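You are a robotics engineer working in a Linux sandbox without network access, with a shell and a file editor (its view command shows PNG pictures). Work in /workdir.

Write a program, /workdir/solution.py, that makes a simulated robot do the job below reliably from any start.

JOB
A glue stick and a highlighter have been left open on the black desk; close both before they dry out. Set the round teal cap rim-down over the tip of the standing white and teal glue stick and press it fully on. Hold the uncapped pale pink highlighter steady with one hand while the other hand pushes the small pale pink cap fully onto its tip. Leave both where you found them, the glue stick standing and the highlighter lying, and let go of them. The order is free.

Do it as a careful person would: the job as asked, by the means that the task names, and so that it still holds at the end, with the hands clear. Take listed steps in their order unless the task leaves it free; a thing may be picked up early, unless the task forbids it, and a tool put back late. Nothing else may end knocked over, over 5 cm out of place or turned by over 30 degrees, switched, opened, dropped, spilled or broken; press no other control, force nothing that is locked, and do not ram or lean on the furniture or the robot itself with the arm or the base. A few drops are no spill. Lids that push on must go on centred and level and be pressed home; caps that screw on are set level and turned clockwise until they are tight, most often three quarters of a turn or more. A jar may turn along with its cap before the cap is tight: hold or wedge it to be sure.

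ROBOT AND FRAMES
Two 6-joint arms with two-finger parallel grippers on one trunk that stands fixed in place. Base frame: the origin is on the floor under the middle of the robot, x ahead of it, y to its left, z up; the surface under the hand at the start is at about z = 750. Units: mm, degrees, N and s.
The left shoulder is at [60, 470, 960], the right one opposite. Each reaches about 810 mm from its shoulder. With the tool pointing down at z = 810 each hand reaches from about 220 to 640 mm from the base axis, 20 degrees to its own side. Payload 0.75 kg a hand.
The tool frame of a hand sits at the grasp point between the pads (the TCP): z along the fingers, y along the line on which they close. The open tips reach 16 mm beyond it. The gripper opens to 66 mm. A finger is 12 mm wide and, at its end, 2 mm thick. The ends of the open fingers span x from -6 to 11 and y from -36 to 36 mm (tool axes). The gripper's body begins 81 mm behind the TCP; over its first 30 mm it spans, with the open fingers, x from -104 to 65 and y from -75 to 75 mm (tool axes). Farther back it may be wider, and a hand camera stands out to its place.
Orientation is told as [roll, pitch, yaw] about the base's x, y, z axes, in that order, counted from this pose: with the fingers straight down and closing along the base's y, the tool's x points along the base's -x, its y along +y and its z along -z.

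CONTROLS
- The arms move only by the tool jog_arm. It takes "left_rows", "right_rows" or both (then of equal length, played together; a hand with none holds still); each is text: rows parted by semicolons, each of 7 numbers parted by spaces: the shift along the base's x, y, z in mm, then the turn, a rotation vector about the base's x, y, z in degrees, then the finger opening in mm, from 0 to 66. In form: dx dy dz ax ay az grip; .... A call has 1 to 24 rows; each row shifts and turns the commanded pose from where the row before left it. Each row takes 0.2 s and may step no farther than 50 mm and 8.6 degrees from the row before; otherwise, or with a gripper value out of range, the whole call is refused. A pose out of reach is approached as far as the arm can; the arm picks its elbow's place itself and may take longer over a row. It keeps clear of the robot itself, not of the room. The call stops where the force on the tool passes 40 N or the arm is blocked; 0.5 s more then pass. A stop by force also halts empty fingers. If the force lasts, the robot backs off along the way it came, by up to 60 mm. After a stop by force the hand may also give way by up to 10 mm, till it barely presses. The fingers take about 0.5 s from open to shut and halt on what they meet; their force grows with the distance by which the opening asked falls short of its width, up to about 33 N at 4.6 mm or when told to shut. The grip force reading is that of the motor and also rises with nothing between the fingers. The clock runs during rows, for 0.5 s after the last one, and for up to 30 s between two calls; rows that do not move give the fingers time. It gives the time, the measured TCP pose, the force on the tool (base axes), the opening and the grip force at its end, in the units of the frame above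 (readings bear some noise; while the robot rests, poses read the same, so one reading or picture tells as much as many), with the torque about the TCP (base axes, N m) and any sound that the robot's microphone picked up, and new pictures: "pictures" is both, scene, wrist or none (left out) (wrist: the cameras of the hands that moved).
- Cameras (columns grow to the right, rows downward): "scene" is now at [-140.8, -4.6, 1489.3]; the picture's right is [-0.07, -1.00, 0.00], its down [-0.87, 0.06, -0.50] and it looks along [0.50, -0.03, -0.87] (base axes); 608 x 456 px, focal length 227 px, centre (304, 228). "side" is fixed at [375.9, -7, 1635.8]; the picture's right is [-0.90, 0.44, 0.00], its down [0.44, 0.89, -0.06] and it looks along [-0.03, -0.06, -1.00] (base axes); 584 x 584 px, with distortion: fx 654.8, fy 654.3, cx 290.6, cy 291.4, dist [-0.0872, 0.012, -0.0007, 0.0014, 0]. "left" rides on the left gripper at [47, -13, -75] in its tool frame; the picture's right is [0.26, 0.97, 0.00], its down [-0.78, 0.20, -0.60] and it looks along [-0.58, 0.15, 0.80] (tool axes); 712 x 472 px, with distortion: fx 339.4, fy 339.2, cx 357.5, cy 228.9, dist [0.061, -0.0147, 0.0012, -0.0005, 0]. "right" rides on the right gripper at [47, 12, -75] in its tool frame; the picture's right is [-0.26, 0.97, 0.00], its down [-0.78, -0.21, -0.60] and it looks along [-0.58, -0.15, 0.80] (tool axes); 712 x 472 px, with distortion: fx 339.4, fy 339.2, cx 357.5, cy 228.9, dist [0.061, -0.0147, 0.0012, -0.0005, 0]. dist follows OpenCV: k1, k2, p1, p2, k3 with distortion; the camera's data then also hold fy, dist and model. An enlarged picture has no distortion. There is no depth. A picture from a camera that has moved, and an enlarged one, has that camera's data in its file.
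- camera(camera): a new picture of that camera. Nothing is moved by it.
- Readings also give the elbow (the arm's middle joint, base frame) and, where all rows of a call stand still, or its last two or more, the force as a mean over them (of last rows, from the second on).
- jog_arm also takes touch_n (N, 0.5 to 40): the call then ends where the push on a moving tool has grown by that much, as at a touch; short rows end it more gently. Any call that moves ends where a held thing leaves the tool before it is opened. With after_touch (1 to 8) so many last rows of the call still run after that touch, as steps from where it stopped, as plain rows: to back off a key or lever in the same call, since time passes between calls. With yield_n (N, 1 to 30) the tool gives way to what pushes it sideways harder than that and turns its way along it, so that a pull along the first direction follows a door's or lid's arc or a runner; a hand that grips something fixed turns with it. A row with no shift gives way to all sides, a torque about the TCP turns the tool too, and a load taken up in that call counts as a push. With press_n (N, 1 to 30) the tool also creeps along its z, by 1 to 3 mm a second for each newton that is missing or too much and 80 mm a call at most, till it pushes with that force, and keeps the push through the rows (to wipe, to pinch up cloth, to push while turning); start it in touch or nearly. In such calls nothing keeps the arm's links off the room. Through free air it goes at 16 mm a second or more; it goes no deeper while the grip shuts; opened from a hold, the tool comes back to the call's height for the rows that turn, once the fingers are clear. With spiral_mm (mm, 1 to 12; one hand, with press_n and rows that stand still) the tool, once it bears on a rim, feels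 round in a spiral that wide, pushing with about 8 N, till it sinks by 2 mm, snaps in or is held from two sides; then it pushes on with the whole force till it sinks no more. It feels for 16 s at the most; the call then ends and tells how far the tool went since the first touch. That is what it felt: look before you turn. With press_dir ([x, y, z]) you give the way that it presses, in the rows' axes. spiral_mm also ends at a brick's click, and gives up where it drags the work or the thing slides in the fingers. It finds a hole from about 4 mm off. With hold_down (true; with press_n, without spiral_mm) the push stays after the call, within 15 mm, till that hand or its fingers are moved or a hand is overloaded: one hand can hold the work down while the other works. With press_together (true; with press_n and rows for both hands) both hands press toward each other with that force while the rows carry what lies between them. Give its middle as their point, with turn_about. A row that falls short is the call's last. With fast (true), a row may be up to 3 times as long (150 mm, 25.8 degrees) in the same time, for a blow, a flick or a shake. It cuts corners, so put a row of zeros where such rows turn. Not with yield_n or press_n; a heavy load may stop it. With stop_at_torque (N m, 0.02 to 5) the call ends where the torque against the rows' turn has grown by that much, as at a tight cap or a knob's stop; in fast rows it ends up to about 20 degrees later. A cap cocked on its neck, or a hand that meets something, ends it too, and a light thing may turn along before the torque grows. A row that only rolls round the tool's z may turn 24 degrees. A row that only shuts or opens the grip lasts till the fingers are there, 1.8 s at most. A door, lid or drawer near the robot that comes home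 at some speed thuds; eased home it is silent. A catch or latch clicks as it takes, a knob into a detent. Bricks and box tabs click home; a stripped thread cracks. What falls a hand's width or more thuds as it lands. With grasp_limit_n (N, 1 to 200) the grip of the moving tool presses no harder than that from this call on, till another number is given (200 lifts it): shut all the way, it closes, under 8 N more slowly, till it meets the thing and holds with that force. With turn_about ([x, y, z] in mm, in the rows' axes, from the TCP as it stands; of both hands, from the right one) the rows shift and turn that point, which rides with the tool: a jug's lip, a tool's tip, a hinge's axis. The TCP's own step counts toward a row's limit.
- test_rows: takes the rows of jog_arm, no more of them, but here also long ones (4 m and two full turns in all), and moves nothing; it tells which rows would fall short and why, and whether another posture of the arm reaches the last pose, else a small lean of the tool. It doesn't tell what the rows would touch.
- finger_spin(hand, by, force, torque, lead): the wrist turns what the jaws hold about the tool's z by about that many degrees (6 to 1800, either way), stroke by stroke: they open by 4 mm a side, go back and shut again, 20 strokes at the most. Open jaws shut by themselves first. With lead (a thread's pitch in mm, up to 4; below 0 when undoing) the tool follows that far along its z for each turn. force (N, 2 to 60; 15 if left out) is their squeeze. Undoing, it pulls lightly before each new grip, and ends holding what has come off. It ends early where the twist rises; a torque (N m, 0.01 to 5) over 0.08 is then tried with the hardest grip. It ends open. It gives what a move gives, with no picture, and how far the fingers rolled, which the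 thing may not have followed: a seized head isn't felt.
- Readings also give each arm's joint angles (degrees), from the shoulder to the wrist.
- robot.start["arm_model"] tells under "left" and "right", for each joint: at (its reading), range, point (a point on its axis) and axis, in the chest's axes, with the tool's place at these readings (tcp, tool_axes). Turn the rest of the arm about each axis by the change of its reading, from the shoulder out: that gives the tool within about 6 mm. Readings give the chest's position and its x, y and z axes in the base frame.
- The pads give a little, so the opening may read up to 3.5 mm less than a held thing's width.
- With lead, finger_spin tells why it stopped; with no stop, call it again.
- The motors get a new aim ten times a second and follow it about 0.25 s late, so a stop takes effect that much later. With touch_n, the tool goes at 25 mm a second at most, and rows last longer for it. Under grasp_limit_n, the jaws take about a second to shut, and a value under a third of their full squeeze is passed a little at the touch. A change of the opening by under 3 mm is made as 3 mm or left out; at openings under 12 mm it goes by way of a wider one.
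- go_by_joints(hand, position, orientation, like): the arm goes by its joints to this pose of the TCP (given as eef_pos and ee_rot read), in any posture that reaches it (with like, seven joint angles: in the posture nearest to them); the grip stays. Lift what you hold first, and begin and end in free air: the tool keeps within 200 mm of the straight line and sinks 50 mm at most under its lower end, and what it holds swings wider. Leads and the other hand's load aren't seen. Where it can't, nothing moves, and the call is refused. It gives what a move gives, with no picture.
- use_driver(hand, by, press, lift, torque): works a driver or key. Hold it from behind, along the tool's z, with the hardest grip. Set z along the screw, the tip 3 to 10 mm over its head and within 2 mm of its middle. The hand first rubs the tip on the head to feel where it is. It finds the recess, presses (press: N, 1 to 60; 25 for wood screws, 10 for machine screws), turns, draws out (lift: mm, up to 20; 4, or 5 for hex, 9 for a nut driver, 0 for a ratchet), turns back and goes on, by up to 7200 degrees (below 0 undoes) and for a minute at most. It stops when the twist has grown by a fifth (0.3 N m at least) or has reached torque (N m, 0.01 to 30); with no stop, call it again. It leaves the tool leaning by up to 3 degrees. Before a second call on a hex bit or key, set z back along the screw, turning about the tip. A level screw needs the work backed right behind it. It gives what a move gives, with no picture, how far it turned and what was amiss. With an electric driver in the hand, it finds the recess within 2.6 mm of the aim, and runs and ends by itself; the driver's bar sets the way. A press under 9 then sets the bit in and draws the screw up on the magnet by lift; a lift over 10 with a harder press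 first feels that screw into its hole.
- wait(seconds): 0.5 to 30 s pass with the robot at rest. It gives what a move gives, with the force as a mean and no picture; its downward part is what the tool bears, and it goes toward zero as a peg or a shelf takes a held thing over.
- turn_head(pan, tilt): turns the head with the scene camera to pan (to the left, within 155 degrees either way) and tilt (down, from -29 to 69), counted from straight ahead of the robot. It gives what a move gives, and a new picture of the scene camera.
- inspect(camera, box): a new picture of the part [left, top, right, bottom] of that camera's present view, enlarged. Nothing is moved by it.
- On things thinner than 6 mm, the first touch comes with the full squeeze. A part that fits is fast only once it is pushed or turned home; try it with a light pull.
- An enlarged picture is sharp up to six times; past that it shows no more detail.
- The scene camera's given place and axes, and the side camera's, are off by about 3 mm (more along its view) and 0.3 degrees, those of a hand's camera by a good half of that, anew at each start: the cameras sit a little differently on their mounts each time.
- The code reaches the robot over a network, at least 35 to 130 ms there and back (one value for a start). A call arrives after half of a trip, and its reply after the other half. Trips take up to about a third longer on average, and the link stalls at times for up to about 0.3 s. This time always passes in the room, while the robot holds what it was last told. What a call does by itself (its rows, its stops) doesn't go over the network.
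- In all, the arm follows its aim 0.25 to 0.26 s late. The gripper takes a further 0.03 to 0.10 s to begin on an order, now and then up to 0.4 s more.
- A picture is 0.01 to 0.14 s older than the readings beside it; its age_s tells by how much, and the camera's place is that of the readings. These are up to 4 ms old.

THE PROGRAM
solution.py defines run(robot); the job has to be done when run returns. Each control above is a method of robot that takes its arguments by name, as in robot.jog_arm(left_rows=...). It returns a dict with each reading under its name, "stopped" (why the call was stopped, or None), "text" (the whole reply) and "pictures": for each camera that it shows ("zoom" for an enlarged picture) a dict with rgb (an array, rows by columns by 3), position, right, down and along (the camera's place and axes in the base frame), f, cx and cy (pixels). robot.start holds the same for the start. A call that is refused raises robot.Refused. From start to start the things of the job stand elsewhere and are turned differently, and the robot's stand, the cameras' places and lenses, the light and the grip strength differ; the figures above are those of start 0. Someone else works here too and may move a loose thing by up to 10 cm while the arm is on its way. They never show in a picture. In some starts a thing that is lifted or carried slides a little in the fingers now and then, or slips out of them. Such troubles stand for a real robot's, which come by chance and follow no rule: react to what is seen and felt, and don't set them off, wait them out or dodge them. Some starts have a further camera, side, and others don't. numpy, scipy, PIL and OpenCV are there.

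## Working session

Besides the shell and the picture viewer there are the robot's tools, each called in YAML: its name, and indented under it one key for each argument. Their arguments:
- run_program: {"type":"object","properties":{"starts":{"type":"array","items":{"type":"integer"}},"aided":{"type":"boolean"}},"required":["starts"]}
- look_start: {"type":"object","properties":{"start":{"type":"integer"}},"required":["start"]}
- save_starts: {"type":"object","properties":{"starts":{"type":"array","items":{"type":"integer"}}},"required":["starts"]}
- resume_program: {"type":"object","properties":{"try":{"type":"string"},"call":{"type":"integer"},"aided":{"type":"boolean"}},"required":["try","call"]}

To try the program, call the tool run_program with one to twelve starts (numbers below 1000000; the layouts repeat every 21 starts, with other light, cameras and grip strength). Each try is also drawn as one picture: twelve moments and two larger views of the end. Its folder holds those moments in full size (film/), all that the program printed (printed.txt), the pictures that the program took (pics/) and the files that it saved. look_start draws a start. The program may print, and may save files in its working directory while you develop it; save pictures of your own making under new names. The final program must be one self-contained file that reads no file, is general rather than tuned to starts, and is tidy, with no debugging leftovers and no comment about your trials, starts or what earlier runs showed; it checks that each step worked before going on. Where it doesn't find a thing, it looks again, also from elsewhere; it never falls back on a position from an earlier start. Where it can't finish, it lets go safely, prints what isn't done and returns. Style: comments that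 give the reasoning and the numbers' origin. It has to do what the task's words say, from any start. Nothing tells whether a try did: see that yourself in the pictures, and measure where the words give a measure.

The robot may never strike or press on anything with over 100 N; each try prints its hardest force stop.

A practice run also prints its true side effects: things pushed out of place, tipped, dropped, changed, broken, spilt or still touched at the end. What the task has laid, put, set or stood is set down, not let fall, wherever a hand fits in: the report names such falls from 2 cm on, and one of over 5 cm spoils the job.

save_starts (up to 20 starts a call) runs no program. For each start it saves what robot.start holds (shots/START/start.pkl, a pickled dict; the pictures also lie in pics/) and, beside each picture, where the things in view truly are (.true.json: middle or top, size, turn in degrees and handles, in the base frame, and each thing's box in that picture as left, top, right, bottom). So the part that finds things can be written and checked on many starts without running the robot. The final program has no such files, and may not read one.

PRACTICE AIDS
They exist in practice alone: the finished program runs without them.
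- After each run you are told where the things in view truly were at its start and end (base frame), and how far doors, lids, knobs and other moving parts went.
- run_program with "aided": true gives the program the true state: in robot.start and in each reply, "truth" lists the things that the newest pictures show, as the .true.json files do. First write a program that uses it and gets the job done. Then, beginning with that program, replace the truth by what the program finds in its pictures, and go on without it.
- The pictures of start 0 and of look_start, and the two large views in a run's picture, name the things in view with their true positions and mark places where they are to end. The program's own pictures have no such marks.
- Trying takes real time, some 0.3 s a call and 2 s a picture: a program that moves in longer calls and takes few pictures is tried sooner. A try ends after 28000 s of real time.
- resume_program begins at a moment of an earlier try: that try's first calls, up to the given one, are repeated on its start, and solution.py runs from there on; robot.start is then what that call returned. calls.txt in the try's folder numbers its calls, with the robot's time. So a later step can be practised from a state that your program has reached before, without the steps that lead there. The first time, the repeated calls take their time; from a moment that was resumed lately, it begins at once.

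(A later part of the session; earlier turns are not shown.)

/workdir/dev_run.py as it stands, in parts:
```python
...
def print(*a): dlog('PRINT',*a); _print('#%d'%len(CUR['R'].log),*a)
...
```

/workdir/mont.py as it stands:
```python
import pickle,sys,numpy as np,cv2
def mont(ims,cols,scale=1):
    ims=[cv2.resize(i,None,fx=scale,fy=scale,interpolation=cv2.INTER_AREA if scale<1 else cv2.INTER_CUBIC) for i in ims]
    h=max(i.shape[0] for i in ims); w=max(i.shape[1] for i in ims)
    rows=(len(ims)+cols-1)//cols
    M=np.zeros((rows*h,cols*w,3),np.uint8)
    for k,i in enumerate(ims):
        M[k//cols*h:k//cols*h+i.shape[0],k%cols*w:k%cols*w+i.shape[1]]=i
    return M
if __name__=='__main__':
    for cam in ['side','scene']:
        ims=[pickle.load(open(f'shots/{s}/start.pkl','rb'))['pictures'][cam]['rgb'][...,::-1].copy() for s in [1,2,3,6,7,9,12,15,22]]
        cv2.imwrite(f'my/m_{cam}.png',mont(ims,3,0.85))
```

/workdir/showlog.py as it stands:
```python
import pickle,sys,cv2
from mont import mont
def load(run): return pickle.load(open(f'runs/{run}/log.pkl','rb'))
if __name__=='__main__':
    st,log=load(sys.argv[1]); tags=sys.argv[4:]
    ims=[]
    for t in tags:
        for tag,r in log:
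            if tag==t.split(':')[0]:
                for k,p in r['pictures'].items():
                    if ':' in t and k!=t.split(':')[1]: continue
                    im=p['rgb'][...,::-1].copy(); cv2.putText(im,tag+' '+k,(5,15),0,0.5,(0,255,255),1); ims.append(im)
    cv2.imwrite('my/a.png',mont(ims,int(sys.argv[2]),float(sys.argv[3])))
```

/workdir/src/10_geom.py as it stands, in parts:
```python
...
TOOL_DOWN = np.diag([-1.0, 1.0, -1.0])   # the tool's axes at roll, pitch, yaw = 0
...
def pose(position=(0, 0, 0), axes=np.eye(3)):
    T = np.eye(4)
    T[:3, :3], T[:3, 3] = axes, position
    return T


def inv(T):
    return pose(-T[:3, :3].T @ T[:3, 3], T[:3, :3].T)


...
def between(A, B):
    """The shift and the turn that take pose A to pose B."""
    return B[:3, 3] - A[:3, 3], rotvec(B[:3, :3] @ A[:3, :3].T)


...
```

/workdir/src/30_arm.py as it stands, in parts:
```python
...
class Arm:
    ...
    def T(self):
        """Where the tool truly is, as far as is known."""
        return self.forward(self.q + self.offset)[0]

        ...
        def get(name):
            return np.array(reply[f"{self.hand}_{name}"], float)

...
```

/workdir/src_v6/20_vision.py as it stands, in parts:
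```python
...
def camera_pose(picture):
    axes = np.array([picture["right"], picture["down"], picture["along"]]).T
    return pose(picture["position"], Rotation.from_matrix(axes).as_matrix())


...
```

```bash
cd /workdir && cat src/50_plan.py src/55_desk.py src/10_geom.py
```

```text
# ---------------------------------------------------------------- choosing grasps and ways

SAFE = 35.0      # mm of room before a hand has seen its work: 5 degrees on the joints come to that
PLATE_EDGE = box([PLATE[-1, 0] + 10], range(-400, 401, 25), [PLATE[-1, 2]])
NO_PLAN = np.inf, None


def skin(shape, T):
    """Points, some 6 mm apart, on the sides of a thing at pose T."""
    a = np.arange(16) * np.pi / 8
    ring = np.c_[np.cos(a), np.sin(a), 0 * a]
    ring *= shape.radius / (1 if shape.is_round else abs(ring).max(1, keepdims=True))
    return apply(T, np.vstack([ring + UP * z for z in np.linspace(shape.z0, shape.z1, int(shape.z1 - shape.z0) // 6)]))


def backed(T, mm):
    return nudge(T, -mm * T[:3, 2])


class Bulk:
    """The convex pieces of a hand with its fingers so far apart, and of what it holds."""

    def __init__(self, gap, shape=None, *places):
        pieces = HAND + fingers(gap) + [apply(place, shape.bounds) for place in places]
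        self.corners, self.pieces = np.vstack(pieces), pieces
        self.planes = [ConvexHull(piece).equations for piece in pieces]

    def room(self, T, others, working=True):
        """The least distance to these points, the plate and the desk, which fingers at work may touch."""
        x, _, z = apply(T, self.corners[:8 * len(HAND)] if working else self.corners).T
        least = np.minimum(z - DESK, np.maximum(x - PLATE[-1, 0], z - PLATE[-1, 2])).min()
        p = apply(inv(T), np.vstack([others, PLATE_EDGE]))
        return min((p @ e[:, :3].T + e[:, 3]).max(1).min(initial=least) for e in self.planes)

    def skin(self, T):
        """Points, some 20 mm apart, on the lines between each piece's corners."""
        points = np.vstack([np.linspace(piece[:, None], piece, 9).reshape(-1, 3) for piece in self.pieces])
        return apply(T, points[np.unique(points // 20, axis=0, return_index=True)[1]])


def strain(arm, q):
    """How ill a posture suits fine work. Friction swamps a stretched arm; a straight wrist whirls."""
    if arm.leeway(q) < 0:
        return np.inf
    stretched, straight = max(0, 65 - q[ELBOW]) / 10, max(0, 25 - abs(q[WRIST_BEND])) / 8
    cramped = max(0, 5 - arm.leeway(q)) / 2
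    failures = sum(abs(q - posture).max() < 25 for posture in arm.failed_at)
    return stretched ** 2 + straight ** 2 + cramped ** 2 + (q[3] / 70) ** 2 + (q[5] / 150) ** 2 + 2 * failures


def rate(arm, first, last, bulk, others):
    """The cost of working straight from one pose to another, and the posture to begin in."""
    room = min(bulk.room(T, others) for T in line(first, last, 20))
    best = NO_PLAN
    for q in arm.postures(last) if room > 3 else []:
        begin, miss = arm.solve(first, q)
        cost = strain(arm, q) + strain(arm, begin) / 3 + abs(q - begin).max() / 40 + (max(0, 30 - room) / 8) ** 2
        if miss < 0.5 and cost < best[0]:
            best = cost, begin
    return best


def cheapest(plans, what):
    """Of (cost, ...) tuples the one that costs least, without its cost."""
    best = min(plans, key=lambda plan: plan[0], default=NO_PLAN)
    if best[0] == np.inf:
        raise Trouble(f"there is no safe way to {what}")
    return best[1:]


def best_few(plans, count):
    return sorted((plan for plan in plans if plan[0] < np.inf), key=lambda plan: plan[0])[:count]


def spins(shape):
    """The turns about its axis after which a thing looks the same."""
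    return [pose(axes=rot(UP * k)) for k in range(0, 360, 15 if shape.is_round else 90)]


def resting(shape, tilt, toward, spot=(0, 0, 0)):
    """A thing on the desk with its middle over a spot, its axis tilted from upright toward a heading."""
    R = rot(UP * toward) @ rot([0, tilt, 0])
    return pose(spot - R @ shape.middle * [1, 1, 0] + UP * (DESK - (shape.bounds @ R[2]).min()), R)


def spun(shape, targets):
    return [(cost, T @ spin) for cost, T in targets for spin in spins(shape)]


def nearby(shape, T):
    """(cost, pose) for a thing at T, or up to 20 mm and 10 degrees from it."""
    shifts = [shift for shift in box(*[range(-20, 21, 10)] * 2, (0,)) if np.linalg.norm(shift) <= 20]
    return [(np.linalg.norm(shift) / 3 + abs(turn) / 3, nudge(T, shift, turn * UP, apply(T, shape.middle)))
            for shift in shifts for turn in (0, -10, 10)]


def grasp(hold, lean):
    """The tool's pose in a thing's frame, gripping it at z = `hold` and `lean` degrees off its axis.

    With a lean over 0 the camera is on the side of the rim or the tail, where it sees the cap go on.
    """
    R = leaning(0, lean)
    return pose(UP * hold - R @ [3, 0, 5], R)      # the pads' middle, 11 mm from the tips


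def best_pick(arm, thing, T, grasp, others):
    """The best turn of a grasp about a thing at T: cost, grasp, first posture, how far back that is."""
    bulk, best = Bulk(thing.opening), (np.inf, None, None, None)
    for G in (spin @ grasp for spin in spins(thing.shape)):
        steep = -(T @ G)[2, 2]
        short = DESK + 2 - apply(T @ G, np.vstack(fingers(thing.opening)))[:, 2].min()
        if steep > 0.55 and short < 8 * steep:      # the fingers may stay a little short, to clear the desk
            G = backed(G, max(short, 0) / steep)
            far = next((mm for mm in (100, 130, 160) if bulk.room(backed(T @ G, mm), others) > SAFE), 190)
            cost, q = rate(arm, backed(T @ G, far), T @ G, bulk, others)
            if cost < best[0]:
                best = cost, G, q, far
    return best


def over(base, seat, place, height, back=0.0):
    """The tool's pose that has a cap's rim so high over its seat, and so far back from it."""
    T = base @ nudge(seat, UP * height) @ inv(place)
    return nudge(T, -back * unit(T[:3, 2] * [1, 1, 0]))


def best_mate(arm, cap, place, base, T, others, seats=None):
    """Of the ways to bring a cap onto a base at pose T the best: cost, first posture, seat."""
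    bulk, tip = Bulk(cap.opening, cap.shape, place), base.shape.z1 - base.seat
    seats = [nudge(spin, UP * base.seat) for spin in seats or spins(cap.shape)]
    return min(((*rate(arm, over(T, seat, place, tip + 25, 75), over(T, seat, place, 0), bulk, others), seat)
                for seat in seats), key=lambda option: option[0])


def best_set_down(arm, thing, place, targets, others, most=np.inf):
    """Of these (cost, pose) targets the best to set a thing down at: cost, first posture, pose."""
    bulk, best = Bulk(thing.opening, thing.shape, place), (np.inf, None, None)
    for extra, T in best_few(targets, len(targets)):
        goal = T @ inv(place)
        # Askew, one finger would meet the desk first; and no hand reaches up from under it.
        if extra < min(best[0], most) and abs(goal[2, 1]) < 0.3 and goal[2, 2] < 0.2:
            cost, q = rate(arm, nudge(goal, 40 * UP), goal, bulk, others)
            if cost + extra < best[0]:
                best = cost + extra, q, T
    return best


# ---------------------------------------------------------------- finding the things on the desk

AREA = box((190, 700), (-330, 260), (DESK,))      # the part of the desk that either hand can reach


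def grid(mm):
    low, high = AREA.min(0), AREA.max(0)
    return box(np.arange(low[0], high[0], mm), np.arange(low[1], high[1], mm), (0,))


class Desk(World):
    """Searches the desk, and remembers where each thing was found."""

    def __init__(self, robot):
        super().__init__(robot)
        self.home, self.overview = {}, None

    def overlaps(self, thing):
        """Whether a thing, as it was found, would lie inside another: then it is a piece of that one."""
        for other in self.things:
            if other is not thing and other.place is not None:
                x, y, z = apply(inv(other.T) @ thing.T, thing.shape.middle)
                if np.hypot(x, y) < other.shape.radius and other.shape.z0 - 10 < z < other.shape.z1 + 10:
                    return True
        return False

    def find(self, camera, view, thing, spots, fallen=False):
        """Searches a wide picture for a thing, and checks what looks like it in an enlarged one."""
        shape = thing.shape
        if shape is CLOSED_PEN:      # its ends look alike: it points much as it did
            poses = [resting(shape, 90, heading(self.home[thing][:3, 2]) + k) for k in range(-90, 90, 5)]
        elif fallen or shape is PEN:
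            poses = [resting(shape, 90, k) for k in range(0, 360, 15 if fallen else 5)]
        else:
            poses = [resting(shape, 0, k) for k in range(0, 1 if shape.is_round else 90, 15)]
        # Bits of pink paper can show over four fifths of a lying pink cap's outline.
        least = 0.88 if fallen and shape is PINK_CAP else 0.7
        for T in search(view, shape, poses, spots, self.solids(camera, thing)):
            self.put(thing, T, [4, 4, 0.3, 0.1, 0.1, 10])
            if shape is PEN:      # all of it but its thin tip fits either way round
                close = self.picture(camera, apply(T, shape.bounds), 30)
                thing.place = max(T, thing.turned_over(T), key=lambda T: self.fit_at(camera, close, thing, T).share)
            if self.look(camera, [thing], least=least) and not self.overlaps(thing):
                if not (thing.taken or fallen):
                    self.home[thing] = thing.T
                return True
        thing.place = None
        return False

    def survey(self, things):
        """Finds these things anew: with the head's camera, and what that misses with the hands'."""
        before = {thing: thing.place for thing in things}
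        for thing in things:
            thing.place = None
        self.head_lens = self.robot.turn_head(pan=0, tilt=52)["pictures"]["scene"]
        view = self.picture("scene", AREA, 0)
        self.overview = self.overview or view      # taken with the hands aside
        for camera in ("scene", "left", "right"):
            if camera != "scene" and any(thing.place is None for thing in things):
                for thing in self.things:      # those that are found show how this hand truly stands
                    if thing.place is not None:
                        self.look(camera, [thing])
                view = self.picture(camera, AREA, 0)
            for thing in things:
                if thing.place is None and not self.find(camera, view, thing, grid(3)) and thing is not self.pen:
                    self.find(camera, view, thing, grid(3), fallen=True)
        for cap in self.caps.values():
            if cap in things and cap.place is not None:
                self.tell_ends(cap, before[cap])

    def tell_ends(self, cap, before):
        """A cap's outline is the same either way round. If it is as it was left, so are its ends.

        Of a fallen cap, the teal one shows its bore. The pink one shows none: it has to be tried.
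        """
        along = 0 if before is None else cap.T[:3, 2] @ before[:3, 2]
        wrong = along < -0.7
        cap.fallen |= abs(along) < 0.7 and bool(cap.taken or cap.T[2, 2] < 0.5)
        for camera in self.slot if cap.fallen and cap is self.teal_cap else ():
            facing = unit(self.camera(camera)[:3, 3] - cap.T[:3, 3]) @ cap.T[:3, 2]
            if abs(facing) > 0.25 and all(self.look(camera, [cap]) for _ in range(2)):
                C, z = inv(self.camera(camera)) @ cap.T, cap.shape.z1 * (facing > 0)
                if not hidden(apply(C, [UP * z]), self.solids(camera, cap)).any():
                    wrong = shows_hole(self.view, cap.shape, C, z) == (facing > 0)
                    break
        if wrong:
            cap.place = cap.turned_over(cap.place)

    def watch(self):
        """Checks that nothing was moved. A hand's camera could not tell that from its own error."""
        for thing in self.things:
            if thing.place is not None and not thing.holder and not self.look("scene", [thing], least=0.6):
                was, P, spots = thing.T, self.P.copy(), grid(3)
                near = np.linalg.norm((spots - apply(was, thing.shape.middle))[:, :2], axis=1) < 120
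                found = self.find("scene", self.picture("scene", AREA, 0), thing, spots[near])
                if found and np.linalg.norm(apply(thing.T - was, thing.shape.middle)) > 10:
                    raise Trouble(f"the {thing.name} has been moved")
                thing.place, self.P = was, P      # an arm hides it

    def bare_spots(self):
        """Places with the desk in sight for 60 mm all round, and what each costs.

        In shadow the floor looks like the desk, so they keep near the line of the things' own places.
        """
        spots, view = grid(35), self.overview
        homes = np.array([apply(T, thing.shape.middle) * [1, 1, 0] for thing, T in self.home.items()])
        across = np.cross(UP, np.linalg.svd(homes - homes.mean(0))[2][0])
        aside = abs((spots - homes.mean(0)) @ across)
        near = (aside < 75) & (np.linalg.norm(spots[:, None] - homes, axis=2).min(1) < 140)
        to_camera = inv(view.T)
        around = apply(to_camera, spots[:, None] + box(*[range(-60, 61, 8)] * 2, (DESK,)))
        dark = sample(view.light < 1.5 * view.dark, view.pixels(around)).mean(1) > 0.8
        plate = hidden(apply(to_camera, spots + DESK * UP), [ConvexHull(apply(to_camera, PLATE)).equations])
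        good = near & dark & ~plate
        return list(zip((aside[good] / 50) ** 2, spots[good]))
"""Closes a glue stick and a highlighter that lie open on a black desk.

The arms' readings are some millimetres and degrees off, while the caps fit to within a millimetre.
So the hands are guided by sight: each thing's known shape is fitted to enlarged pictures, and one
Kalman filter keeps track of both the things' poses and the errors of the arms' joints.

The glue stick is capped where it stands. The highlighter is held upright on the desk by one hand,
so that the desk bears the push, is capped by the other, and is laid back. A cap is felt on in small
steps and pressed till it is heard to snap. After each step, and after any trouble, the desk is
surveyed anew, and what is still amiss is done next.
"""

import contextlib
import itertools
import re

import cv2
import numpy as np
from scipy.ndimage import map_coordinates
from scipy.spatial import ConvexHull
from scipy.spatial.transform import Rotation

UP = np.array([0.0, 0.0, 1.0])
TOOL_DOWN = np.diag([-1.0, 1.0, -1.0])   # the tool's axes at roll, pitch, yaw = 0


# ---------------------------------------------------------------- poses (4 x 4, mm, degrees)

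def rot(vector):
    return Rotation.from_rotvec(vector, degrees=True).as_matrix()


def rotvec(matrix):
    return Rotation.from_matrix(matrix).as_rotvec(degrees=True)


def pose(position=(0, 0, 0), axes=np.eye(3)):
    T = np.eye(4)
    T[:3, :3], T[:3, 3] = axes, position
    return T


def inv(T):
    return pose(-T[:3, :3].T @ T[:3, 3], T[:3, :3].T)


def apply(T, points):
    return np.asarray(points, float) @ T[:3, :3].T + T[:3, 3]


def nudge(T, shift=(0, 0, 0), turn=(0, 0, 0), about=None):
    """T turned about a point (its own origin by default) and shifted, in the outer axes."""
    about = T[:3, 3] if about is None else about
    R = rot(turn)
    return pose(R @ (T[:3, 3] - about) + about + shift, R @ T[:3, :3])


def between(A, B):
    """The shift and the turn that take pose A to pose B."""
    return B[:3, 3] - A[:3, 3], rotvec(B[:3, :3] @ A[:3, :3].T)


def unit(v):
    return np.asarray(v, float) / np.linalg.norm(v)


def swing(a, b):
    """The least turn that takes direction a to direction b."""
    axis = np.cross(a, b)
    size = np.linalg.norm(axis)
    return axis / max(size, 1e-9) * np.degrees(np.arctan2(size, np.dot(a, b)))


def angle(a, b):
    return np.degrees(np.arctan2(np.linalg.norm(np.cross(a, b)), np.dot(a, b)))


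def heading(v):
    return np.degrees(np.arctan2(v[1], v[0]))


def leaning(azimuth, tilt):
    """Tool axes with the fingers leaning from straight down toward an azimuth, closing level."""
    return rot([0, 0, azimuth]) @ rot([0, -tilt, 0]) @ TOOL_DOWN
```

```bash
cd /workdir && cat t41.py; echo ------; cat dev_run.py; echo ------; cat build.sh show.sh; echo -----; cat verdict.py; echo ------; cat t23.py; ls; ls tries 2>/dev/null | tail
```

```text
import pickle,glob,sys,numpy as np
from devlib import *
np.set_printoptions(precision=1,suppress=True,linewidth=200)
def rd(r,h): return pose(r[h+'_eef_pos'],Rotation.from_euler('xyz',r[h+'_ee_rot'],degrees=True).as_matrix()@TOOL_DOWN)
for d in sorted(sum([glob.glob('runs/%s*'%a) for a in sys.argv[1:]],[])):
    st,log=pickle.load(open(d+'/log.pkl','rb')); s=d[5:]
    for h in ('left','right'):
        m0=inv(rd(st,h))@camera_pose(st['pictures'][h]); last=rd(st,h); M=[]
        for _,r in log:
            if r['call'][0]=='inspect' and r['call'][1]['camera']==h: M.append(np.r_[between(m0,inv(last)@camera_pose(r['pictures']['zoom']))])
            elif h+'_eef_pos' in r: last=rd(r,h)
        M=np.array(M); med=np.median(M,0)
        s+=' | %s m0%s off%s mad%.1f'%(h[0],m0[:3,3],med[:3],np.median(np.linalg.norm((M-med)[:,:3],axis=1)))
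    print(s)
------


# ---- development wrapper
import pickle, time, traceback, functools
np.set_printoptions(precision=1,suppress=True,linewidth=220)
LOG=[]; CUR={}
def dlog(*a):
    R=CUR['R']; LOG.append('#%d '%len(R.log)+' '.join(str(v) for v in a))
class Logged:
    def __init__(s,robot):
        s._r=robot; s.start=robot.start; s.Refused=robot.Refused; s.log=[]; s.truth={t['name']:t for t in robot.start.get('truth',[])}
    def __getattr__(s,name):
        f=getattr(s._r,name)
        def call(**kw):
            r=f(**kw); r['call']=(name,kw); s.log.append(('',r))
            for t in r.get('truth',[]) or []: s.truth[t['name']]=t
            if r.get('heard') or r.get('stopped'): dlog('!!',r.get('heard'),r.get('stopped'))
            return r
        return call
TN={'glue stick':'glue stick','teal cap':'glue stick cap','highlighter':'highlighter','pink cap':'highlighter cap'}
_locate=locate; _measure=World.measure
def locate(view,shape,guess,spread,solids):
    fit=_locate(view,shape,guess,spread,solids); CUR.setdefault('fit',[]).append((guess,spread,solids,fit)); return fit
_take=World.take_in
def dev_take(self,fit,*a): ok=_take(self,fit,*a); CUR['took']=fit if ok else None; return ok
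World.take_in=dev_take
def dev_measure(self,name,view,thing,*a,**k):
    CUR['fit']=[]; CUR['took']=None; d=self.doubt(name,thing); ok=_measure(self,name,view,thing,*a,**k); R=CUR['R']; r=R.log[-1][1]
    n=([i for i,f in enumerate(CUR['fit']) if f[3] is CUR['took']] or [0])[0]; guess,spread,so,fit=CUR['fit'][n]
    r.setdefault('fits',[]).append(dict(thing=thing.name,cam=name,shape=thing.shape.parts,guess=guess,spread=spread,C=fit.C,share=fit.share,solids=so,cov=fit.cov,ok=ok,held=thing.holder and thing.holder.hand))
    s,t=between(guess,fit.C); tr=[t_ for t_ in r.get('truth') or [] if t_['name']==TN[thing.name]]
    dlog('   ',name[0],'%-11s %s %.2f n%d'%(thing.name,'ok' if ok else 'NO',fit.share,100+n),s,t,'doubt',d,*(('err',apply(thing.T,thing.shape.middle)-tr[0]['centre'],'tilt',tr[0].get('tilt')) if tr else ()))
    return ok
World.measure=dev_measure
def trace(cls,name,after=None):
    f=getattr(cls,name)
    @functools.wraps(f)
    def g(self,*a,**k):
        if not after: dlog('>',name,*[getattr(v,'hand',None) or v.name for v in a if hasattr(v,'hand') or hasattr(v,'name')])
        r=f(self,*a,**k)
        if after: after(self,*a,**k)
        return r
    setattr(cls,name,g)
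for n in ('survey','watch','stand_by','pick','travel','lower','let_go','cap_on','close_glue','close_highlighter','recover','put_back','move','bring_home','bring'):
    if hasattr(Job,n): trace(Job,n)
def after_follow(s,path,push=None):
    extra=''
    W=CUR['W']
    for base,cap in W.caps.items():
        if cap.holder is s and base.place is not None:
            p=apply(inv(base.T),cap.T[:3,3])-[0,0,base.seat]
            if np.linalg.norm(p)<45: extra='rim %s'%p
    dlog(' ',s.hand[0],'go',s.T[:3,3],'err',np.r_[between(path[-1],s.T)],'F',np.array(s.reply[s.hand+'_contact_force']),'gap',s.gap,extra,'push %s'%push[0] if push is not None else '')
trace(Arm,'follow',after_follow)
trace(Arm,'swing_to',lambda s,q: dlog(' ',s.hand[0],'swung',s.T[:3,3],'q',s.q,'off',s.offset,'t',s.reply['clock']))
trace(Arm,'grip',lambda s,o: dlog(' ',s.hand[0],'grip',o,'gap',s.gap,s.reply[s.hand+'_gripper_force']))
_look=World.look
def rimtxt(W,cap,base):
    D=inv(base.T)@cap.T; return 'RIM %s tilt %s'%(np.round(D[:3,3]-[0,0,base.seat],1),np.round(np.degrees(D[:2,2]),1))
def dev_look(W,name,things,points=None,**k):
    r=_look(W,name,things,points,**k)
    if points is not None and len(things)==2 and things[0].holder:
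        cap,base=things; dlog('    ',name[0],rimtxt(W,cap,base))
        if SCENE2 and name==cap.holder.hand and base is W.stick:
            keep=W.P.copy(),W.head_error.copy(),[a.offset.copy() for a in W.arms.values()],[t.place for t in W.things]
            _look(W,'scene',things,points,least=0.5); dlog('     s',rimtxt(W,cap,base))
            W.P,W.head_error=keep[:2]
            for a,o in zip(W.arms.values(),keep[2]): a.offset=o
            for t,p in zip(W.things,keep[3]): t.place=p
    return r
World.look=dev_look; SCENE2=False
DROPS=0
_un=shows_hole
def shows_hole(view,shape,C,z):
    v=_un(view,shape,C,z); dlog('   END z',z,'hole',v); CUR['R'].log[-1][1]['end']=(shape.is_round,C,z,v); return v
trace(Desk,'tell_ends',lambda s,cap,before: cap.fallen and dlog('   ends',cap.name,cap.T[:3,2]))
_swing=Arm.swing_to
def dev_swing(s,goal):
    W=CUR['W']; n=CUR.setdefault('dropped',{}); rng=CUR.setdefault('rng',np.random.default_rng(int(abs(s.rest.sum())*10)))
    if s.load in W.caps.values() and n.get(s.load,0)<DROPS:
        n[s.load]=n.get(s.load,0)+1
        s.go(nudge(s.T,UP*(DESK+rng.uniform(50,90)-s.load.T[2,3]),s.T[:3,1]*rng.choice([-1,1])*rng.uniform(8,15)),15,tries=1)
        dlog('DROP',s.load.name,s.load.T[:3,3]); s.grip(s.gap+10); s.grip(0)
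    _swing(s,goal)
Arm.swing_to=dev_swing
_fit_at=World.fit_at
def dev_fit_at(W,name,view,thing,place):
    CUR['fit']=[]; fit=_fit_at(W,name,view,thing,place); guess,spread,so,_=CUR['fit'][0]
    CUR['R'].log[-1][1].setdefault('fits',[]).append(dict(thing=thing.name,cam=name,shape=thing.shape.parts,guess=guess,spread=spread,C=fit.C,share=fit.share,solids=so,cov=fit.cov,ok=None,held=None))
    cap=W.caps.get(thing); dlog('    AT',thing.name,'%.2f'%fit.share,(inv(guess)@fit.C)[:3,3],*(('gap %.1f enc %.1f'%tuple((inv(B)@cap.T)[2,3]-thing.seat for B in (W.camera(name)@fit.C,thing.T)),) if cap and cap.holder else ()))
    return fit
World.fit_at=dev_fit_at
trace(Mating,'press_top'); trace(Mating,'press')
_print=print
def print(*a): dlog('PRINT',*a); _print('#%d'%len(CUR['R'].log),*a)
def run(robot):
    CUR.clear(); LOG.clear(); R=CUR['R']=Logged(robot); t0=time.time()
    try:
        CUR['W']=Job(R); CUR['W'].work()
    except Exception: print(traceback.format_exc()[-700:])
    finally:
        open('dev.txt','w').write('\n'.join(LOG)+'\n'); pickle.dump((R.start,R.log),open('log.pkl','wb'))
        _print('real %.0fs cpu %.0fs'%(time.time()-t0,time.process_time()))
------
#!/bin/bash
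# usage: build.sh [extra files]  -> solution.py
cd /workdir; cat src/*.py "$@" > solution.py; python3 -m py_compile solution.py && wc -l solution.py
#!/bin/bash
cut -c1-175 /workdir/runs/$1/dev.txt | sed 's/  */ /g' | awk -F'[# ]' -v a=$2 -v b=$3 '$2>=a && $2<=b' | grep -v RIM
-----
import pickle,sys,glob,re,numpy as np
for d in sorted(sum([glob.glob('runs/%s*'%a) for a in sys.argv[1:]],[])):
    st,log=pickle.load(open(d+'/log.pkl','rb')); first={}; last={}; worst=0
    for i,(_,r) in enumerate([('',st)]+log):
        for t in r.get('truth') or []:
            first.setdefault(t['name'],t); last[t['name']]=(i,t)
            if t['name']=='glue stick': worst=max(worst,t.get('tilt',0))
    c=lambda n:np.array(last[n][1]['centre'])
    snaps=[i for i,(_,r) in enumerate(log,1) if 'snap' in str(r.get('heard'))]
    other=[(i,r['heard']) for i,(_,r) in enumerate(log,1) if r.get('heard') and 'snap' not in str(r.get('heard'))]
    print(d[5:],'n',len(log),'glue cap',np.round(c('glue stick cap')-c('glue stick'),1),'@',last['glue stick cap'][0],'pen cap %.1f'%np.linalg.norm(c('highlighter cap')-c('highlighter')),'@',last['highlighter cap'][0],
      'moved %.0f %.0f'%tuple(np.linalg.norm(c(n)-first[n]['centre']) for n in('glue stick','highlighter')),'worst tilt',worst,'snaps',snaps,other)
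------
import pickle,sys,numpy as np
st,log=pickle.load(open('runs/%s/log.pkl'%sys.argv[1],'rb'))
a,b=int(sys.argv[2]),int(sys.argv[3]); last={}
for i,(_,r) in enumerate(log,1):
    if a<=i<=b:
        tr={t['name']:t for t in r.get('truth') or []}
        s=''
        for n in ('glue stick','glue stick cap','highlighter','highlighter cap'):
            if n in tr:
                v=(tuple(tr[n]['centre']),tr[n].get('tilt'))
                if last.get(n)!=v: s+=' | %s %s t%s'%(n,[int(x) for x in v[0]],v[1])
                last[n]=v
        if s or r.get('heard'): print(i,r['call'][0],r.get('clock'),r.get('heard') or '',s)
__pycache__
b1.txt
b2.txt
bench.py
benchall.sh
build.sh
calib0.py
cmpset.py
dbg.py
dev_base.py
dev_deaf.py
dev_log.py
dev_move.py
dev_run.py
devlib.py
ed.py
evalset.py
exp.py
exp_pick.py
ls_truth.py
mkset.py
mont.py
my
pics
runs
shots
show.sh
showfits.py
showlog.py
solution.py
src
src_v1
src_v2
src_v3
src_v4
src_v5
src_v6
start0
t1.py
t10.py
t11.py
t12.py
t13.py
t14.py
t15.py
t16.py
t17.py
t18.py
t19.py
t2.py
t20.py
t21.py
t22.py
t23.py
t24.py
t25.py
t26.py
t27.py
t28.py
t29.py
t3.py
t30.py
t31.py
t32.py
t33.py
t34.py
t35.py
t36.py
t37.py
t38.py
t39.py
t4.py
t40.py
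t41.py
t5.py
t6.py
t7.py
t8.py
t9.py
verdict.py
vis_dev.py
```

```bash
cd /workdir && cat > t42.py <<'E'
import pickle,glob,sys,numpy as np
from devlib import *
np.set_printoptions(precision=2,suppress=True,linewidth=200)
def rd(r,h): return pose(r[h+'_eef_pos'],Rotation.from_euler('xyz',r[h+'_ee_rot'],degrees=True).as_matrix()@TOOL_DOWN)
d='runs/'+sys.argv[1]; h=sys.argv[2]; a,b=int(sys.argv[3]),int(sys.argv[4])
st,log=pickle.load(open(d+'/log.pkl','rb'))
m0=inv(rd(st,h))@camera_pose(st['pictures'][h]); last=rd(st,h); lr=st
print('m0',m0[:3,3], [ (k,v) for k,v in st['pictures'][h].items() if k!='rgb'])
for i,(_,r) in enumerate(log,1):
    if r['call'][0]=='inspect' and r['call'][1]['camera']==h:
        C=camera_pose(r['pictures']['zoom'])
        if a<=i<=b: print(i,'pic  cam-rel',np.r_[between(m0,inv(last)@C)],' tcp shift base',np.r_[between(last,C@inv(m0))], 'age',r['pictures']['zoom'].get('age_s'))
    elif h+'_eef_pos' in r:
        new=rd(r,h)
        if a<=i<=b: print(i,r['call'][0],'d',np.r_[between(last,new)],'at',new[:3,3],r['clock'])
        last=new
E
python3 t42.py 034_start61 left 1 130
```

```text
m0 [ 46.73 -13.9  -74.94] [('position', array([ 287.5,  104. , 1058. ])), ('right', array([-0.26,  0.97,  0.01])), ('down', array([0.78, 0.2 , 0.59])), ('along', array([ 0.57,  0.16, -0.81])), ('f', 339.4), ('cx', 357.5), ('cy', 228.9), ('fy', 339.2), ('dist', array([ 0.06, -0.01,  0.  , -0.  ,  0.  ])), ('model', 'radial'), ('age_s', 0.043)]
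1 go_by_joints d [-16.6  103.9   -3.1   -0.3    0.05 -17.3 ] at [317.  222.5 979.7] 1.4
2 go_by_joints d [-16.4  105.7   13.7   -4.02  -7.97 -12.31] at [300.6 328.2 993.4] 2.6
3 go_by_joints d [-0.4   0.6  -0.3  -0.05 -0.09  0.  ] at [300.2 328.8 993.1] 4.0
4 go_by_joints d [-0.1  0.1 -0.1  0.   0.   0. ] at [300.1 328.9 993. ] 5.2
5 turn_head d [-0.1  0.1 -0.1  0.   0.   0. ] at [300.  329.  992.9] 6.5
12 jog_arm d [-0.6   0.9   0.1   0.12 -0.19 -0.17] at [299.4 329.9 993. ] 16.9
13 go_by_joints d [ 68.8  -69.1  -52.2  -12.55   7.22 -21.45] at [368.2 260.8 940.8] 18.3
14 go_by_joints d [ 74.3  -71.6  -51.9  -17.89  -6.71 -17.65] at [442.5 189.2 888.9] 19.6
15 go_by_joints d [ 76.4  -69.8  -52.4  -15.96 -17.35 -12.84] at [518.9 119.4 836.5] 20.9
20 jog_arm d [ 6.   -5.6   3.9  -1.2  -1.23  0.35] at [524.9 113.8 840.4] 22.9
21 pic  cam-rel [-0.12  2.33  1.01 -0.21 -0.08  0.04]  tcp shift base [ 2.57 -0.85 -0.38 -0.08 -0.16  0.13] age 0.032
22 jog_arm d [  7.   -27.1  -26.6   -1.8    0.35   2.23] at [531.9  86.7 813.8] 24.4
23 pic  cam-rel [ 0.21  2.35  1.16  0.02  0.02 -0.04]  tcp shift base [ 2.39 -0.69 -0.92  0.02  0.04  0.01] age 0.032
24 pic  cam-rel [ 0.15  2.35  1.23  0.    0.   -0.04]  tcp shift base [ 2.4  -0.79 -0.89  0.    0.03  0.02] age 0.048
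25 jog_arm d [  2.1  -21.8  -17.    -0.81   0.22  -1.82] at [534.   64.9 796.8] 26.0
26 pic  cam-rel [ 0.28  2.57  1.12 -0.02 -0.02  0.06]  tcp shift base [ 2.54 -0.72 -0.86 -0.02 -0.06 -0.02] age 0.035
27 jog_arm d [ -3.3  -22.5  -19.6    0.49   0.32   1.7 ] at [530.7  42.4 777.2] 27.9
28 jog_arm d [ 3.8  -1.6   5.   -0.19 -0.31  0.2 ] at [534.5  40.8 782.2] 28.8
29 jog_arm d [-0.1   0.4  -0.4  -0.09 -0.25 -0.28] at [534.4  41.2 781.8] 29.7
30 pic  cam-rel [0.92 1.58 0.7  0.1  0.06 0.07]  tcp shift base [ 1.38  0.02 -1.25  0.06  0.01 -0.13] age 0.024
31 jog_arm d [-5.2   4.6  -6.7   0.13  1.22  1.51] at [529.2  45.8 775.1] 31.1
32 jog_arm d [ 0.1  -0.2   2.   -0.09 -0.13  0.06] at [529.3  45.6 777.1] 32.1
33 jog_arm d [ 1.9  -0.2   1.5   0.03 -0.42  0.16] at [531.2  45.4 778.6] 32.9
34 pic  cam-rel [0.23 1.97 1.08 0.06 0.01 0.03]  tcp shift base [ 1.9  -0.62 -0.88  0.01  0.01 -0.07] age 0.024
35 jog_arm d [ 0.4  -0.2   1.2  -0.17 -0.44 -0.14] at [531.6  45.2 779.8] 34.3
36 pic  cam-rel [0.43 2.33 0.84 0.11 0.1  0.05]  tcp shift base [ 2.16 -0.3  -1.03  0.1   0.03 -0.12] age 0.038
37 jog_arm d [  2.2   -2.3  117.6   -0.2   -0.01  -0.6 ] at [533.8  42.9 897.4] 37.3
38 go_by_joints d [-46.1   74.2   23.5   -2.37  -1.21 -31.05] at [487.7 117.1 920.9] 38.8
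42 pic  cam-rel [-0.62  2.73 -0.51  0.21 -0.05  0.17]  tcp shift base [ 2.02 -1.09  0.94 -0.05  0.   -0.27] age 0.027
43 jog_arm d [ -0.8    2.8  -23.1    0.89  -1.26   1.09] at [486.9 119.9 897.8] 41.0
44 pic  cam-rel [ 1.05  2.5   0.54  0.05  0.02 -0.05]  tcp shift base [ 2.32 -0.98 -1.13  0.05  0.05 -0.02] age 0.044
45 jog_arm d [-23.5  -39.8  -16.1    1.84  -0.4    0.78] at [463.4  80.1 881.7] 43.1
46 pic  cam-rel [ 0.74  2.68  0.45  0.12  0.03 -0.  ]  tcp shift base [ 2.31 -1.06 -0.85  0.06  0.06 -0.1 ] age 0.05
47 jog_arm d [-12.9  -23.3   -5.6    1.12  -0.02   0.88] at [450.5  56.8 876.1] 45.3
48 jog_arm d [-2.3   0.8  -7.9   0.36  0.95 -0.14] at [448.2  57.6 868.2] 46.1
49 pic  cam-rel [ 0.24  2.74  0.46 -0.   -0.19 -0.07]  tcp shift base [ 2.42 -1.43 -0.2  -0.15  0.13  0.04] age 0.023
50 jog_arm d [ 4.3  -2.    6.7  -0.55 -0.43  0.08] at [452.5  55.6 874.9] 47.5
51 jog_arm d [-0.2  -0.1   2.5  -0.12 -0.01 -0.42] at [452.3  55.5 877.4] 48.3
52 pic  cam-rel [ 0.54  2.56  0.32  0.02  0.05 -0.02]  tcp shift base [ 2.35 -1.04 -0.67  0.06  0.    0.  ] age 0.026
53 jog_arm d [ 0.2  -0.1   0.4  -0.03 -0.06 -0.02] at [452.5  55.4 877.8] 49.7
54 jog_arm d [-0.8   1.   -4.2   0.18 -0.3   0.13] at [451.7  56.4 873.6] 50.5
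55 pic  cam-rel [0.62 2.81 0.69 0.07 0.03 0.  ]  tcp shift base [ 2.38 -1.34 -0.92  0.04  0.03 -0.06] age 0.028
56 jog_arm d [-0.5  -0.4  -0.2   0.23  0.24  0.11] at [451.2  56.  873.4] 52.1
57 pic  cam-rel [ 0.55  2.4   0.34  0.04  0.09 -0.09]  tcp shift base [ 2.23 -0.97 -0.76  0.12  0.05  0.03] age 0.054
58 jog_arm d [ 0.2  -0.1  -0.5  -0.14 -0.49 -0.18] at [451.4  55.9 872.9] 53.6
59 pic  cam-rel [ 0.61  2.57  0.48  0.13 -0.01 -0.04]  tcp shift base [ 2.19 -1.08 -0.73  0.04  0.11 -0.08] age 0.034
60 jog_arm d [-1.3   0.7  -8.    0.49  0.96 -0.02] at [450.1  56.6 864.9] 55.0
61 pic  cam-rel [0.78 2.57 0.34 0.09 0.03 0.01]  tcp shift base [ 2.3  -0.88 -0.87  0.05  0.03 -0.08] age 0.055
62 jog_arm d [ 0.8  -1.4   0.4  -0.64 -0.17  0.04] at [450.9  55.2 865.3] 56.5
63 pic  cam-rel [ 0.74  2.63  0.46  0.06  0.07 -0.02]  tcp shift base [ 2.36 -1.03 -0.95  0.08  0.02 -0.04] age 0.039
64 jog_arm d [ 0.9  -1.4  -0.5  -0.01  0.21  0.17] at [451.8  53.8 864.8] 57.9
65 pic  cam-rel [ 0.5   2.58  0.41  0.07  0.02 -0.03]  tcp shift base [ 2.25 -1.11 -0.68  0.05  0.05 -0.04] age 0.056
66 jog_arm d [ 0.1   0.3  -0.3   0.36 -0.18 -0.  ] at [451.9  54.1 864.5] 59.3
67 pic  cam-rel [0.76 2.54 0.42 0.06 0.02 0.  ]  tcp shift base [ 2.28 -0.95 -0.87  0.03  0.03 -0.05] age 0.026
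68 jog_arm d [ 1.   -0.6   3.2   0.44 -0.01 -0.03] at [452.9  53.5 867.7] 60.7
69 jog_arm d [ 0.6   2.2  -2.9  -0.01  0.21  1.17] at [453.5  55.7 864.8] 61.5
70 jog_arm d [-1.   -0.2   0.5   0.09 -0.04  0.1 ] at [452.5  55.5 865.3] 62.4
71 pic  cam-rel [ 0.69  2.51  0.65  0.1   0.01 -0.01]  tcp shift base [ 2.15 -1.07 -0.98  0.04  0.06 -0.06] age 0.036
72 jog_arm d [-1.3   0.9  -0.5  -0.03 -0.55  0.92] at [451.2  56.4 864.8] 63.8
73 jog_arm d [-0.5  -0.4   2.5  -0.73 -0.15  0.24] at [450.7  56.  867.3] 64.9
74 pic  cam-rel [ 0.87  2.32  0.4   0.03  0.01 -0.01]  tcp shift base [ 2.2  -0.7  -0.91  0.02  0.02 -0.02] age 0.055
75 jog_arm d [-0.1   0.3   0.1   0.16  0.34  0.33] at [450.6  56.3 867.4] 66.3
76 jog_arm d [ 0.8  -0.2   0.1  -0.05 -0.12  0.26] at [451.4  56.1 867.5] 67.2
77 pic  cam-rel [0.54 2.18 0.26 0.08 0.07 0.02]  tcp shift base [ 1.96 -0.68 -0.67  0.08  0.   -0.07] age 0.036
78 jog_arm d [ 1.    0.1   0.3   0.02 -0.21  0.23] at [452.4  56.2 867.8] 69.0
79 pic  cam-rel [ 0.28  2.47  0.29  0.03  0.09 -0.04]  tcp shift base [ 2.27 -0.98 -0.51  0.1   0.01  0.01] age 0.033
80 jog_arm d [ 0.1   0.1  -2.4  -0.22 -0.25  0.39] at [452.5  56.3 865.4] 70.4
81 pic  cam-rel [ 0.68  2.29  0.7  -0.    0.06 -0.03]  tcp shift base [ 2.13 -0.97 -1.02  0.07 -0.    0.02] age 0.05
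82 jog_arm d [-0.5  -1.1  -0.7  -0.58  0.18  0.58] at [452.   55.2 864.7] 71.9
83 pic  cam-rel [0.35 2.34 0.43 0.07 0.1  0.01]  tcp shift base [ 2.05 -0.94 -0.65  0.11 -0.01 -0.06] age 0.04
84 jog_arm d [ 0.4  -0.5   0.    0.18 -0.08  0.3 ] at [452.4  54.7 864.7] 73.3
85 pic  cam-rel [0.54 2.16 0.51 0.08 0.02 0.  ]  tcp shift base [ 1.9  -0.82 -0.74  0.04  0.03 -0.06] age 0.04
86 jog_arm d [ 0.1   1.1   0.    0.42 -0.04  0.54] at [452.5  55.8 864.7] 74.8
87 pic  cam-rel [0.44 2.54 0.55 0.14 0.09 0.01]  tcp shift base [ 2.15 -0.99 -0.8   0.12  0.04 -0.12] age 0.054
88 jog_arm d [-0.9   0.4   3.    0.58  0.38  0.2 ] at [451.6  56.2 867.7] 76.3
89 jog_arm d [-0.7   0.1   1.5  -0.47 -0.36 -0.68] at [450.9  56.3 869.2] 77.1
90 jog_arm d [ 0.7   0.9   0.1  -0.34  0.48 -0.69] at [451.6  57.2 869.3] 78.0
91 pic  cam-rel [0.68 2.44 0.53 0.1  0.05 0.02]  tcp shift base [ 2.14 -0.86 -0.92  0.07  0.02 -0.09] age 0.037
92 jog_arm d [ 0.6  -1.3  -0.1   0.12  0.02  0.42] at [452.2  55.9 869.2] 79.5
93 jog_arm d [ 1.   -0.6   1.5  -0.22 -0.52 -0.4 ] at [453.2  55.3 870.7] 80.4
94 pic  cam-rel [ 0.31  2.42  0.41  0.05  0.09 -0.03]  tcp shift base [ 2.18 -1.01 -0.59  0.1   0.01 -0.02] age 0.039
95 jog_arm d [ 0.9  -0.2   0.7   0.07 -0.1   0.18] at [454.1  55.1 871.4] 81.9
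96 jog_arm d [-0.9   0.4  -3.7  -0.07  0.1   0.42] at [453.2  55.5 867.7] 82.7
97 pic  cam-rel [ 0.6   2.42  0.68  0.04  0.06 -0.03]  tcp shift base [ 2.2  -1.02 -0.95  0.08  0.02 -0.01] age 0.044
98 jog_arm d [-1.3   0.5  -1.6   0.05  0.12 -0.06] at [451.9  56.  866.1] 84.2
99 jog_arm d [-0.5   1.5  -0.1   0.33  0.27 -0.17] at [451.4  57.5 866. ] 85.0
100 pic  cam-rel [0.39 2.37 0.34 0.09 0.07 0.02]  tcp shift base [ 2.08 -0.85 -0.61  0.08  0.01 -0.08] age 0.049
101 jog_arm d [-0.3  -1.1  -1.1  -0.49  0.13 -0.02] at [451.1  56.4 864.9] 86.5
102 pic  cam-rel [0.57 2.79 0.64 0.07 0.03 0.  ]  tcp shift base [ 2.46 -1.14 -0.86  0.04  0.03 -0.06] age 0.053
103 jog_arm d [ 1.3  -1.3  -0.2  -0.21  0.02  0.08] at [452.4  55.1 864.7] 87.9
104 pic  cam-rel [0.4  2.22 0.33 0.06 0.01 0.02]  tcp shift base [ 1.98 -0.81 -0.5   0.02  0.02 -0.05] age 0.033
105 jog_arm d [ 2.2  -1.7   1.   -0.08 -0.71  0.86] at [454.6  53.4 865.7] 89.3
106 pic  cam-rel [0.59 2.48 0.65 0.14 0.07 0.03]  tcp shift base [ 2.08 -0.96 -0.92  0.09  0.03 -0.13] age 0.037
107 jog_arm d [ 1.   -1.    6.2   0.09 -0.04 -0.6 ] at [455.6  52.4 871.9] 90.8
108 jog_arm d [-1.6   3.1  -6.6   0.99  1.16  2.41] at [454.   55.5 865.3] 91.7
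109 jog_arm d [ 0.7  -0.9   4.   -0.15  0.18  0.84] at [454.7  54.6 869.3] 92.5
110 pic  cam-rel [ 0.8   2.59  0.49  0.06 -0.01  0.01]  tcp shift base [ 2.41 -0.68 -0.93  0.01  0.03 -0.05] age 0.027
111 jog_arm d [-0.4   0.3  -0.5   0.02  0.06  0.12] at [454.3  54.9 868.8] 93.9
112 jog_arm d [ 0.1   1.7  -1.6  -0.1  -0.3  -0.41] at [454.4  56.6 867.2] 94.8
113 pic  cam-rel [ 0.14  2.57  0.28  0.05  0.09 -0.02]  tcp shift base [ 2.36 -0.91 -0.42  0.1   0.02 -0.02] age 0.046
114 jog_arm d [-0.8   0.6   0.6  -0.13 -0.09  0.46] at [453.6  57.2 867.8] 96.6
115 jog_arm d [-0.8  -1.3   0.4  -0.04 -0.12  0.06] at [452.8  55.9 868.2] 97.4
116 pic  cam-rel [0.58 2.38 0.67 0.11 0.09 0.01]  tcp shift base [ 2.07 -0.85 -1.    0.11  0.03 -0.1 ] age 0.034
117 jog_arm d [ 1.3  -0.5  -0.3   0.09 -0.36  0.29] at [454.1  55.4 867.9] 98.8
118 jog_arm d [-0.7   1.5  -0.8  -0.05  0.15 -0.16] at [453.4  56.9 867.1] 99.7
119 pic  cam-rel [ 1.37  1.75  0.8   0.11  0.01 -0.07]  tcp shift base [ 1.68 -0.3  -1.59  0.04  0.11 -0.04] age 0.042
120 jog_arm d [-0.5  -0.3  -2.   -0.33 -0.35  0.25] at [452.9  56.6 865.1] 101.1
121 pic  cam-rel [ 0.91  1.87  1.21  0.04 -0.08 -0.21]  tcp shift base [ 1.81 -0.95 -1.35 -0.02  0.21  0.09] age 0.046
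122 jog_arm d [-0.5  -0.6  -0.5  -0.3   0.04  0.18] at [452.4  56.  864.6] 102.6
123 pic  cam-rel [0.52 2.52 0.63 0.1  0.04 0.  ]  tcp shift base [ 2.24 -0.89 -0.83  0.06  0.05 -0.08] age 0.03
124 jog_arm d [ 0.4  -0.3   0.   -0.02 -0.06  0.08] at [452.8  55.7 864.6] 104.0
125 pic  cam-rel [0.48 2.46 0.66 0.08 0.11 0.02]  tcp shift base [ 2.19 -0.9  -0.91  0.12  0.   -0.07] age 0.037
126 jog_arm d [-0.8  -0.5  -0.2   0.11  0.03 -0.28] at [452.   55.2 864.4] 105.4
127 pic  cam-rel [ 0.6   2.25  0.45  0.04  0.07 -0.02]  tcp shift base [ 2.14 -0.64 -0.82  0.08  0.01 -0.02] age 0.054
128 jog_arm d [-0.6   0.6   1.3   0.34  0.08 -0.33] at [451.4  55.8 865.7] 106.9
129 jog_arm d [ 0.    0.6   0.    0.07 -0.09 -0.22] at [451.4  56.4 865.7] 107.9
130 jog_arm d [ 1.3  -0.4   2.1  -0.16 -0.14  0.03] at [452.7  56.  867.8] 108.7
```

```bash
cd /workdir && cat > t43.py <<'E'
import pickle,glob,sys,numpy as np
from devlib import *
np.set_printoptions(precision=2,suppress=True,linewidth=220)
def rd(r,h): return pose(r[h+'_eef_pos'],Rotation.from_euler('xyz',r[h+'_ee_rot'],degrees=True).as_matrix()@TOOL_DOWN)
for d in sorted(sum([glob.glob('runs/%s*'%a) for a in sys.argv[1:]],[])):
    st,log=pickle.load(open(d+'/log.pkl','rb'))
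    for h in ('left','right'):
        last=rd(st,h); P=[(last,camera_pose(st['pictures'][h]))]
        for _,r in log:
            if r['call'][0]=='inspect' and r['call'][1]['camera']==h: P.append((last,camera_pose(r['pictures']['zoom'])))
            elif h+'_eef_pos' in r: last=rd(r,h)
        A=np.vstack([np.c_[T[:3,:3],np.eye(3)] for T,C in P]); b=np.concatenate([C[:3,3]-T[:3,3] for T,C in P])
        x=np.linalg.lstsq(A,b,rcond=None)[0]; res=(A@x-b).reshape(-1,3)
        x1=np.linalg.lstsq(A[:,:3],b,rcond=None)[0]; res1=(A[:,:3]@x1-b).reshape(-1,3)
        print(d[5:],h[0],len(P),'mount',x[:3],'base',x[3:],'res med %.2f p90 %.2f first %.2f'%(np.median(np.linalg.norm(res,axis=1)),np.percentile(np.linalg.norm(res,axis=1),90),np.linalg.norm(res[0])),'| only mount %.2f first %.2f'%(np.median(np.linalg.norm(res1,axis=1)),np.linalg.norm(res1[0])))
E
python3 t43.py 034 033_start4
```

```text
033_start46 l 62 mount [ 47.15 -12.46 -75.56] base [-0.65  0.67 -0.65] res med 0.28 p90 0.57 first 0.07 | only mount 0.35 first 1.18
033_start46 r 16 mount [ 47.12  12.61 -75.16] base [0.47 0.3  0.07] res med 0.30 p90 0.44 first 0.17 | only mount 0.49 first 0.24
033_start47 l 38 mount [ 46.99 -12.22 -75.91] base [ 0.43 -1.25 -1.14] res med 0.32 p90 0.54 first 0.13 | only mount 0.34 first 0.74
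033_start47 r 12 mount [ 46.94  12.51 -75.53] base [-0.51 -0.43 -0.46] res med 0.22 p90 0.53 first 0.24 | only mount 0.62 first 0.50
033_start48 l 61 mount [ 47.12 -12.49 -75.24] base [-0.12  1.16 -0.5 ] res med 0.38 p90 0.63 first 0.28 | only mount 0.51 first 1.02
033_start48 r 17 mount [ 47.26  12.46 -75.31] base [ 0.68  0.28 -0.13] res med 0.33 p90 0.83 first 0.30 | only mount 0.73 first 1.04
033_start49 l 68 mount [ 47.37 -12.54 -75.02] base [-0.63  0.88 -0.25] res med 0.33 p90 0.58 first 0.29 | only mount 0.47 first 0.92
033_start49 r 10 mount [ 46.93  12.07 -75.46] base [ 0.06  0.72 -0.38] res med 0.38 p90 0.50 first 0.36 | only mount 0.62 first 0.46
034_start50 l 40 mount [ 47.15 -12.44 -75.05] base [ 1.03 -0.27 -0.42] res med 0.31 p90 0.60 first 0.22 | only mount 0.46 first 1.38
034_start50 r 17 mount [ 47.11  12.44 -75.41] base [-0.19 -0.75 -0.17] res med 0.32 p90 0.58 first 0.10 | only mount 0.61 first 0.37
034_start58 l 36 mount [ 46.81 -12.46 -76.09] base [-0.43 -1.21 -1.49] res med 0.32 p90 0.67 first 0.22 | only mount 0.54 first 0.59
034_start58 r 10 mount [ 47.07  12.3  -75.62] base [-0.98  0.24 -0.52] res med 0.27 p90 0.50 first 0.11 | only mount 0.52 first 0.71
034_start59 l 79 mount [ 47.23 -12.48 -75.41] base [-0.39  1.   -0.57] res med 0.25 p90 0.51 first 0.06 | only mount 0.34 first 1.14
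034_start59 r 17 mount [ 47.07  12.46 -75.5 ] base [ 0.63  0.43 -0.3 ] res med 0.28 p90 0.61 first 0.12 | only mount 0.66 first 0.33
034_start60 l 42 mount [ 47.1  -12.38 -75.57] base [ 0.34  0.73 -0.74] res med 0.24 p90 0.50 first 0.24 | only mount 0.23 first 1.04
034_start60 r 10 mount [ 47.24  12.65 -75.5 ] base [ 0.82 -0.26 -0.22] res med 0.21 p90 0.41 first 0.40 | only mount 0.42 first 0.90
034_start61 l 136 mount [ 47.27 -12.45 -75.39] base [ 0.67 -1.1  -0.58] res med 0.33 p90 0.79 first 0.39 | only mount 0.73 first 2.09
034_start61 r 26 mount [ 47.16  12.2  -75.45] base [-0.86 -0.31 -0.18] res med 0.19 p90 0.57 first 0.48 | only mount 0.31 first 0.81
034_start62 l 21 mount [ 46.89 -11.91 -76.23] base [ 0.01  0.45 -1.41] res med 0.35 p90 0.85 first 0.16 | only mount 0.37 first 1.12
034_start62 r 70 mount [ 47.05  12.3  -75.33] base [ 0.41  0.   -0.31] res med 0.27 p90 0.53 first 0.56 | only mount 0.29 first 1.05
```

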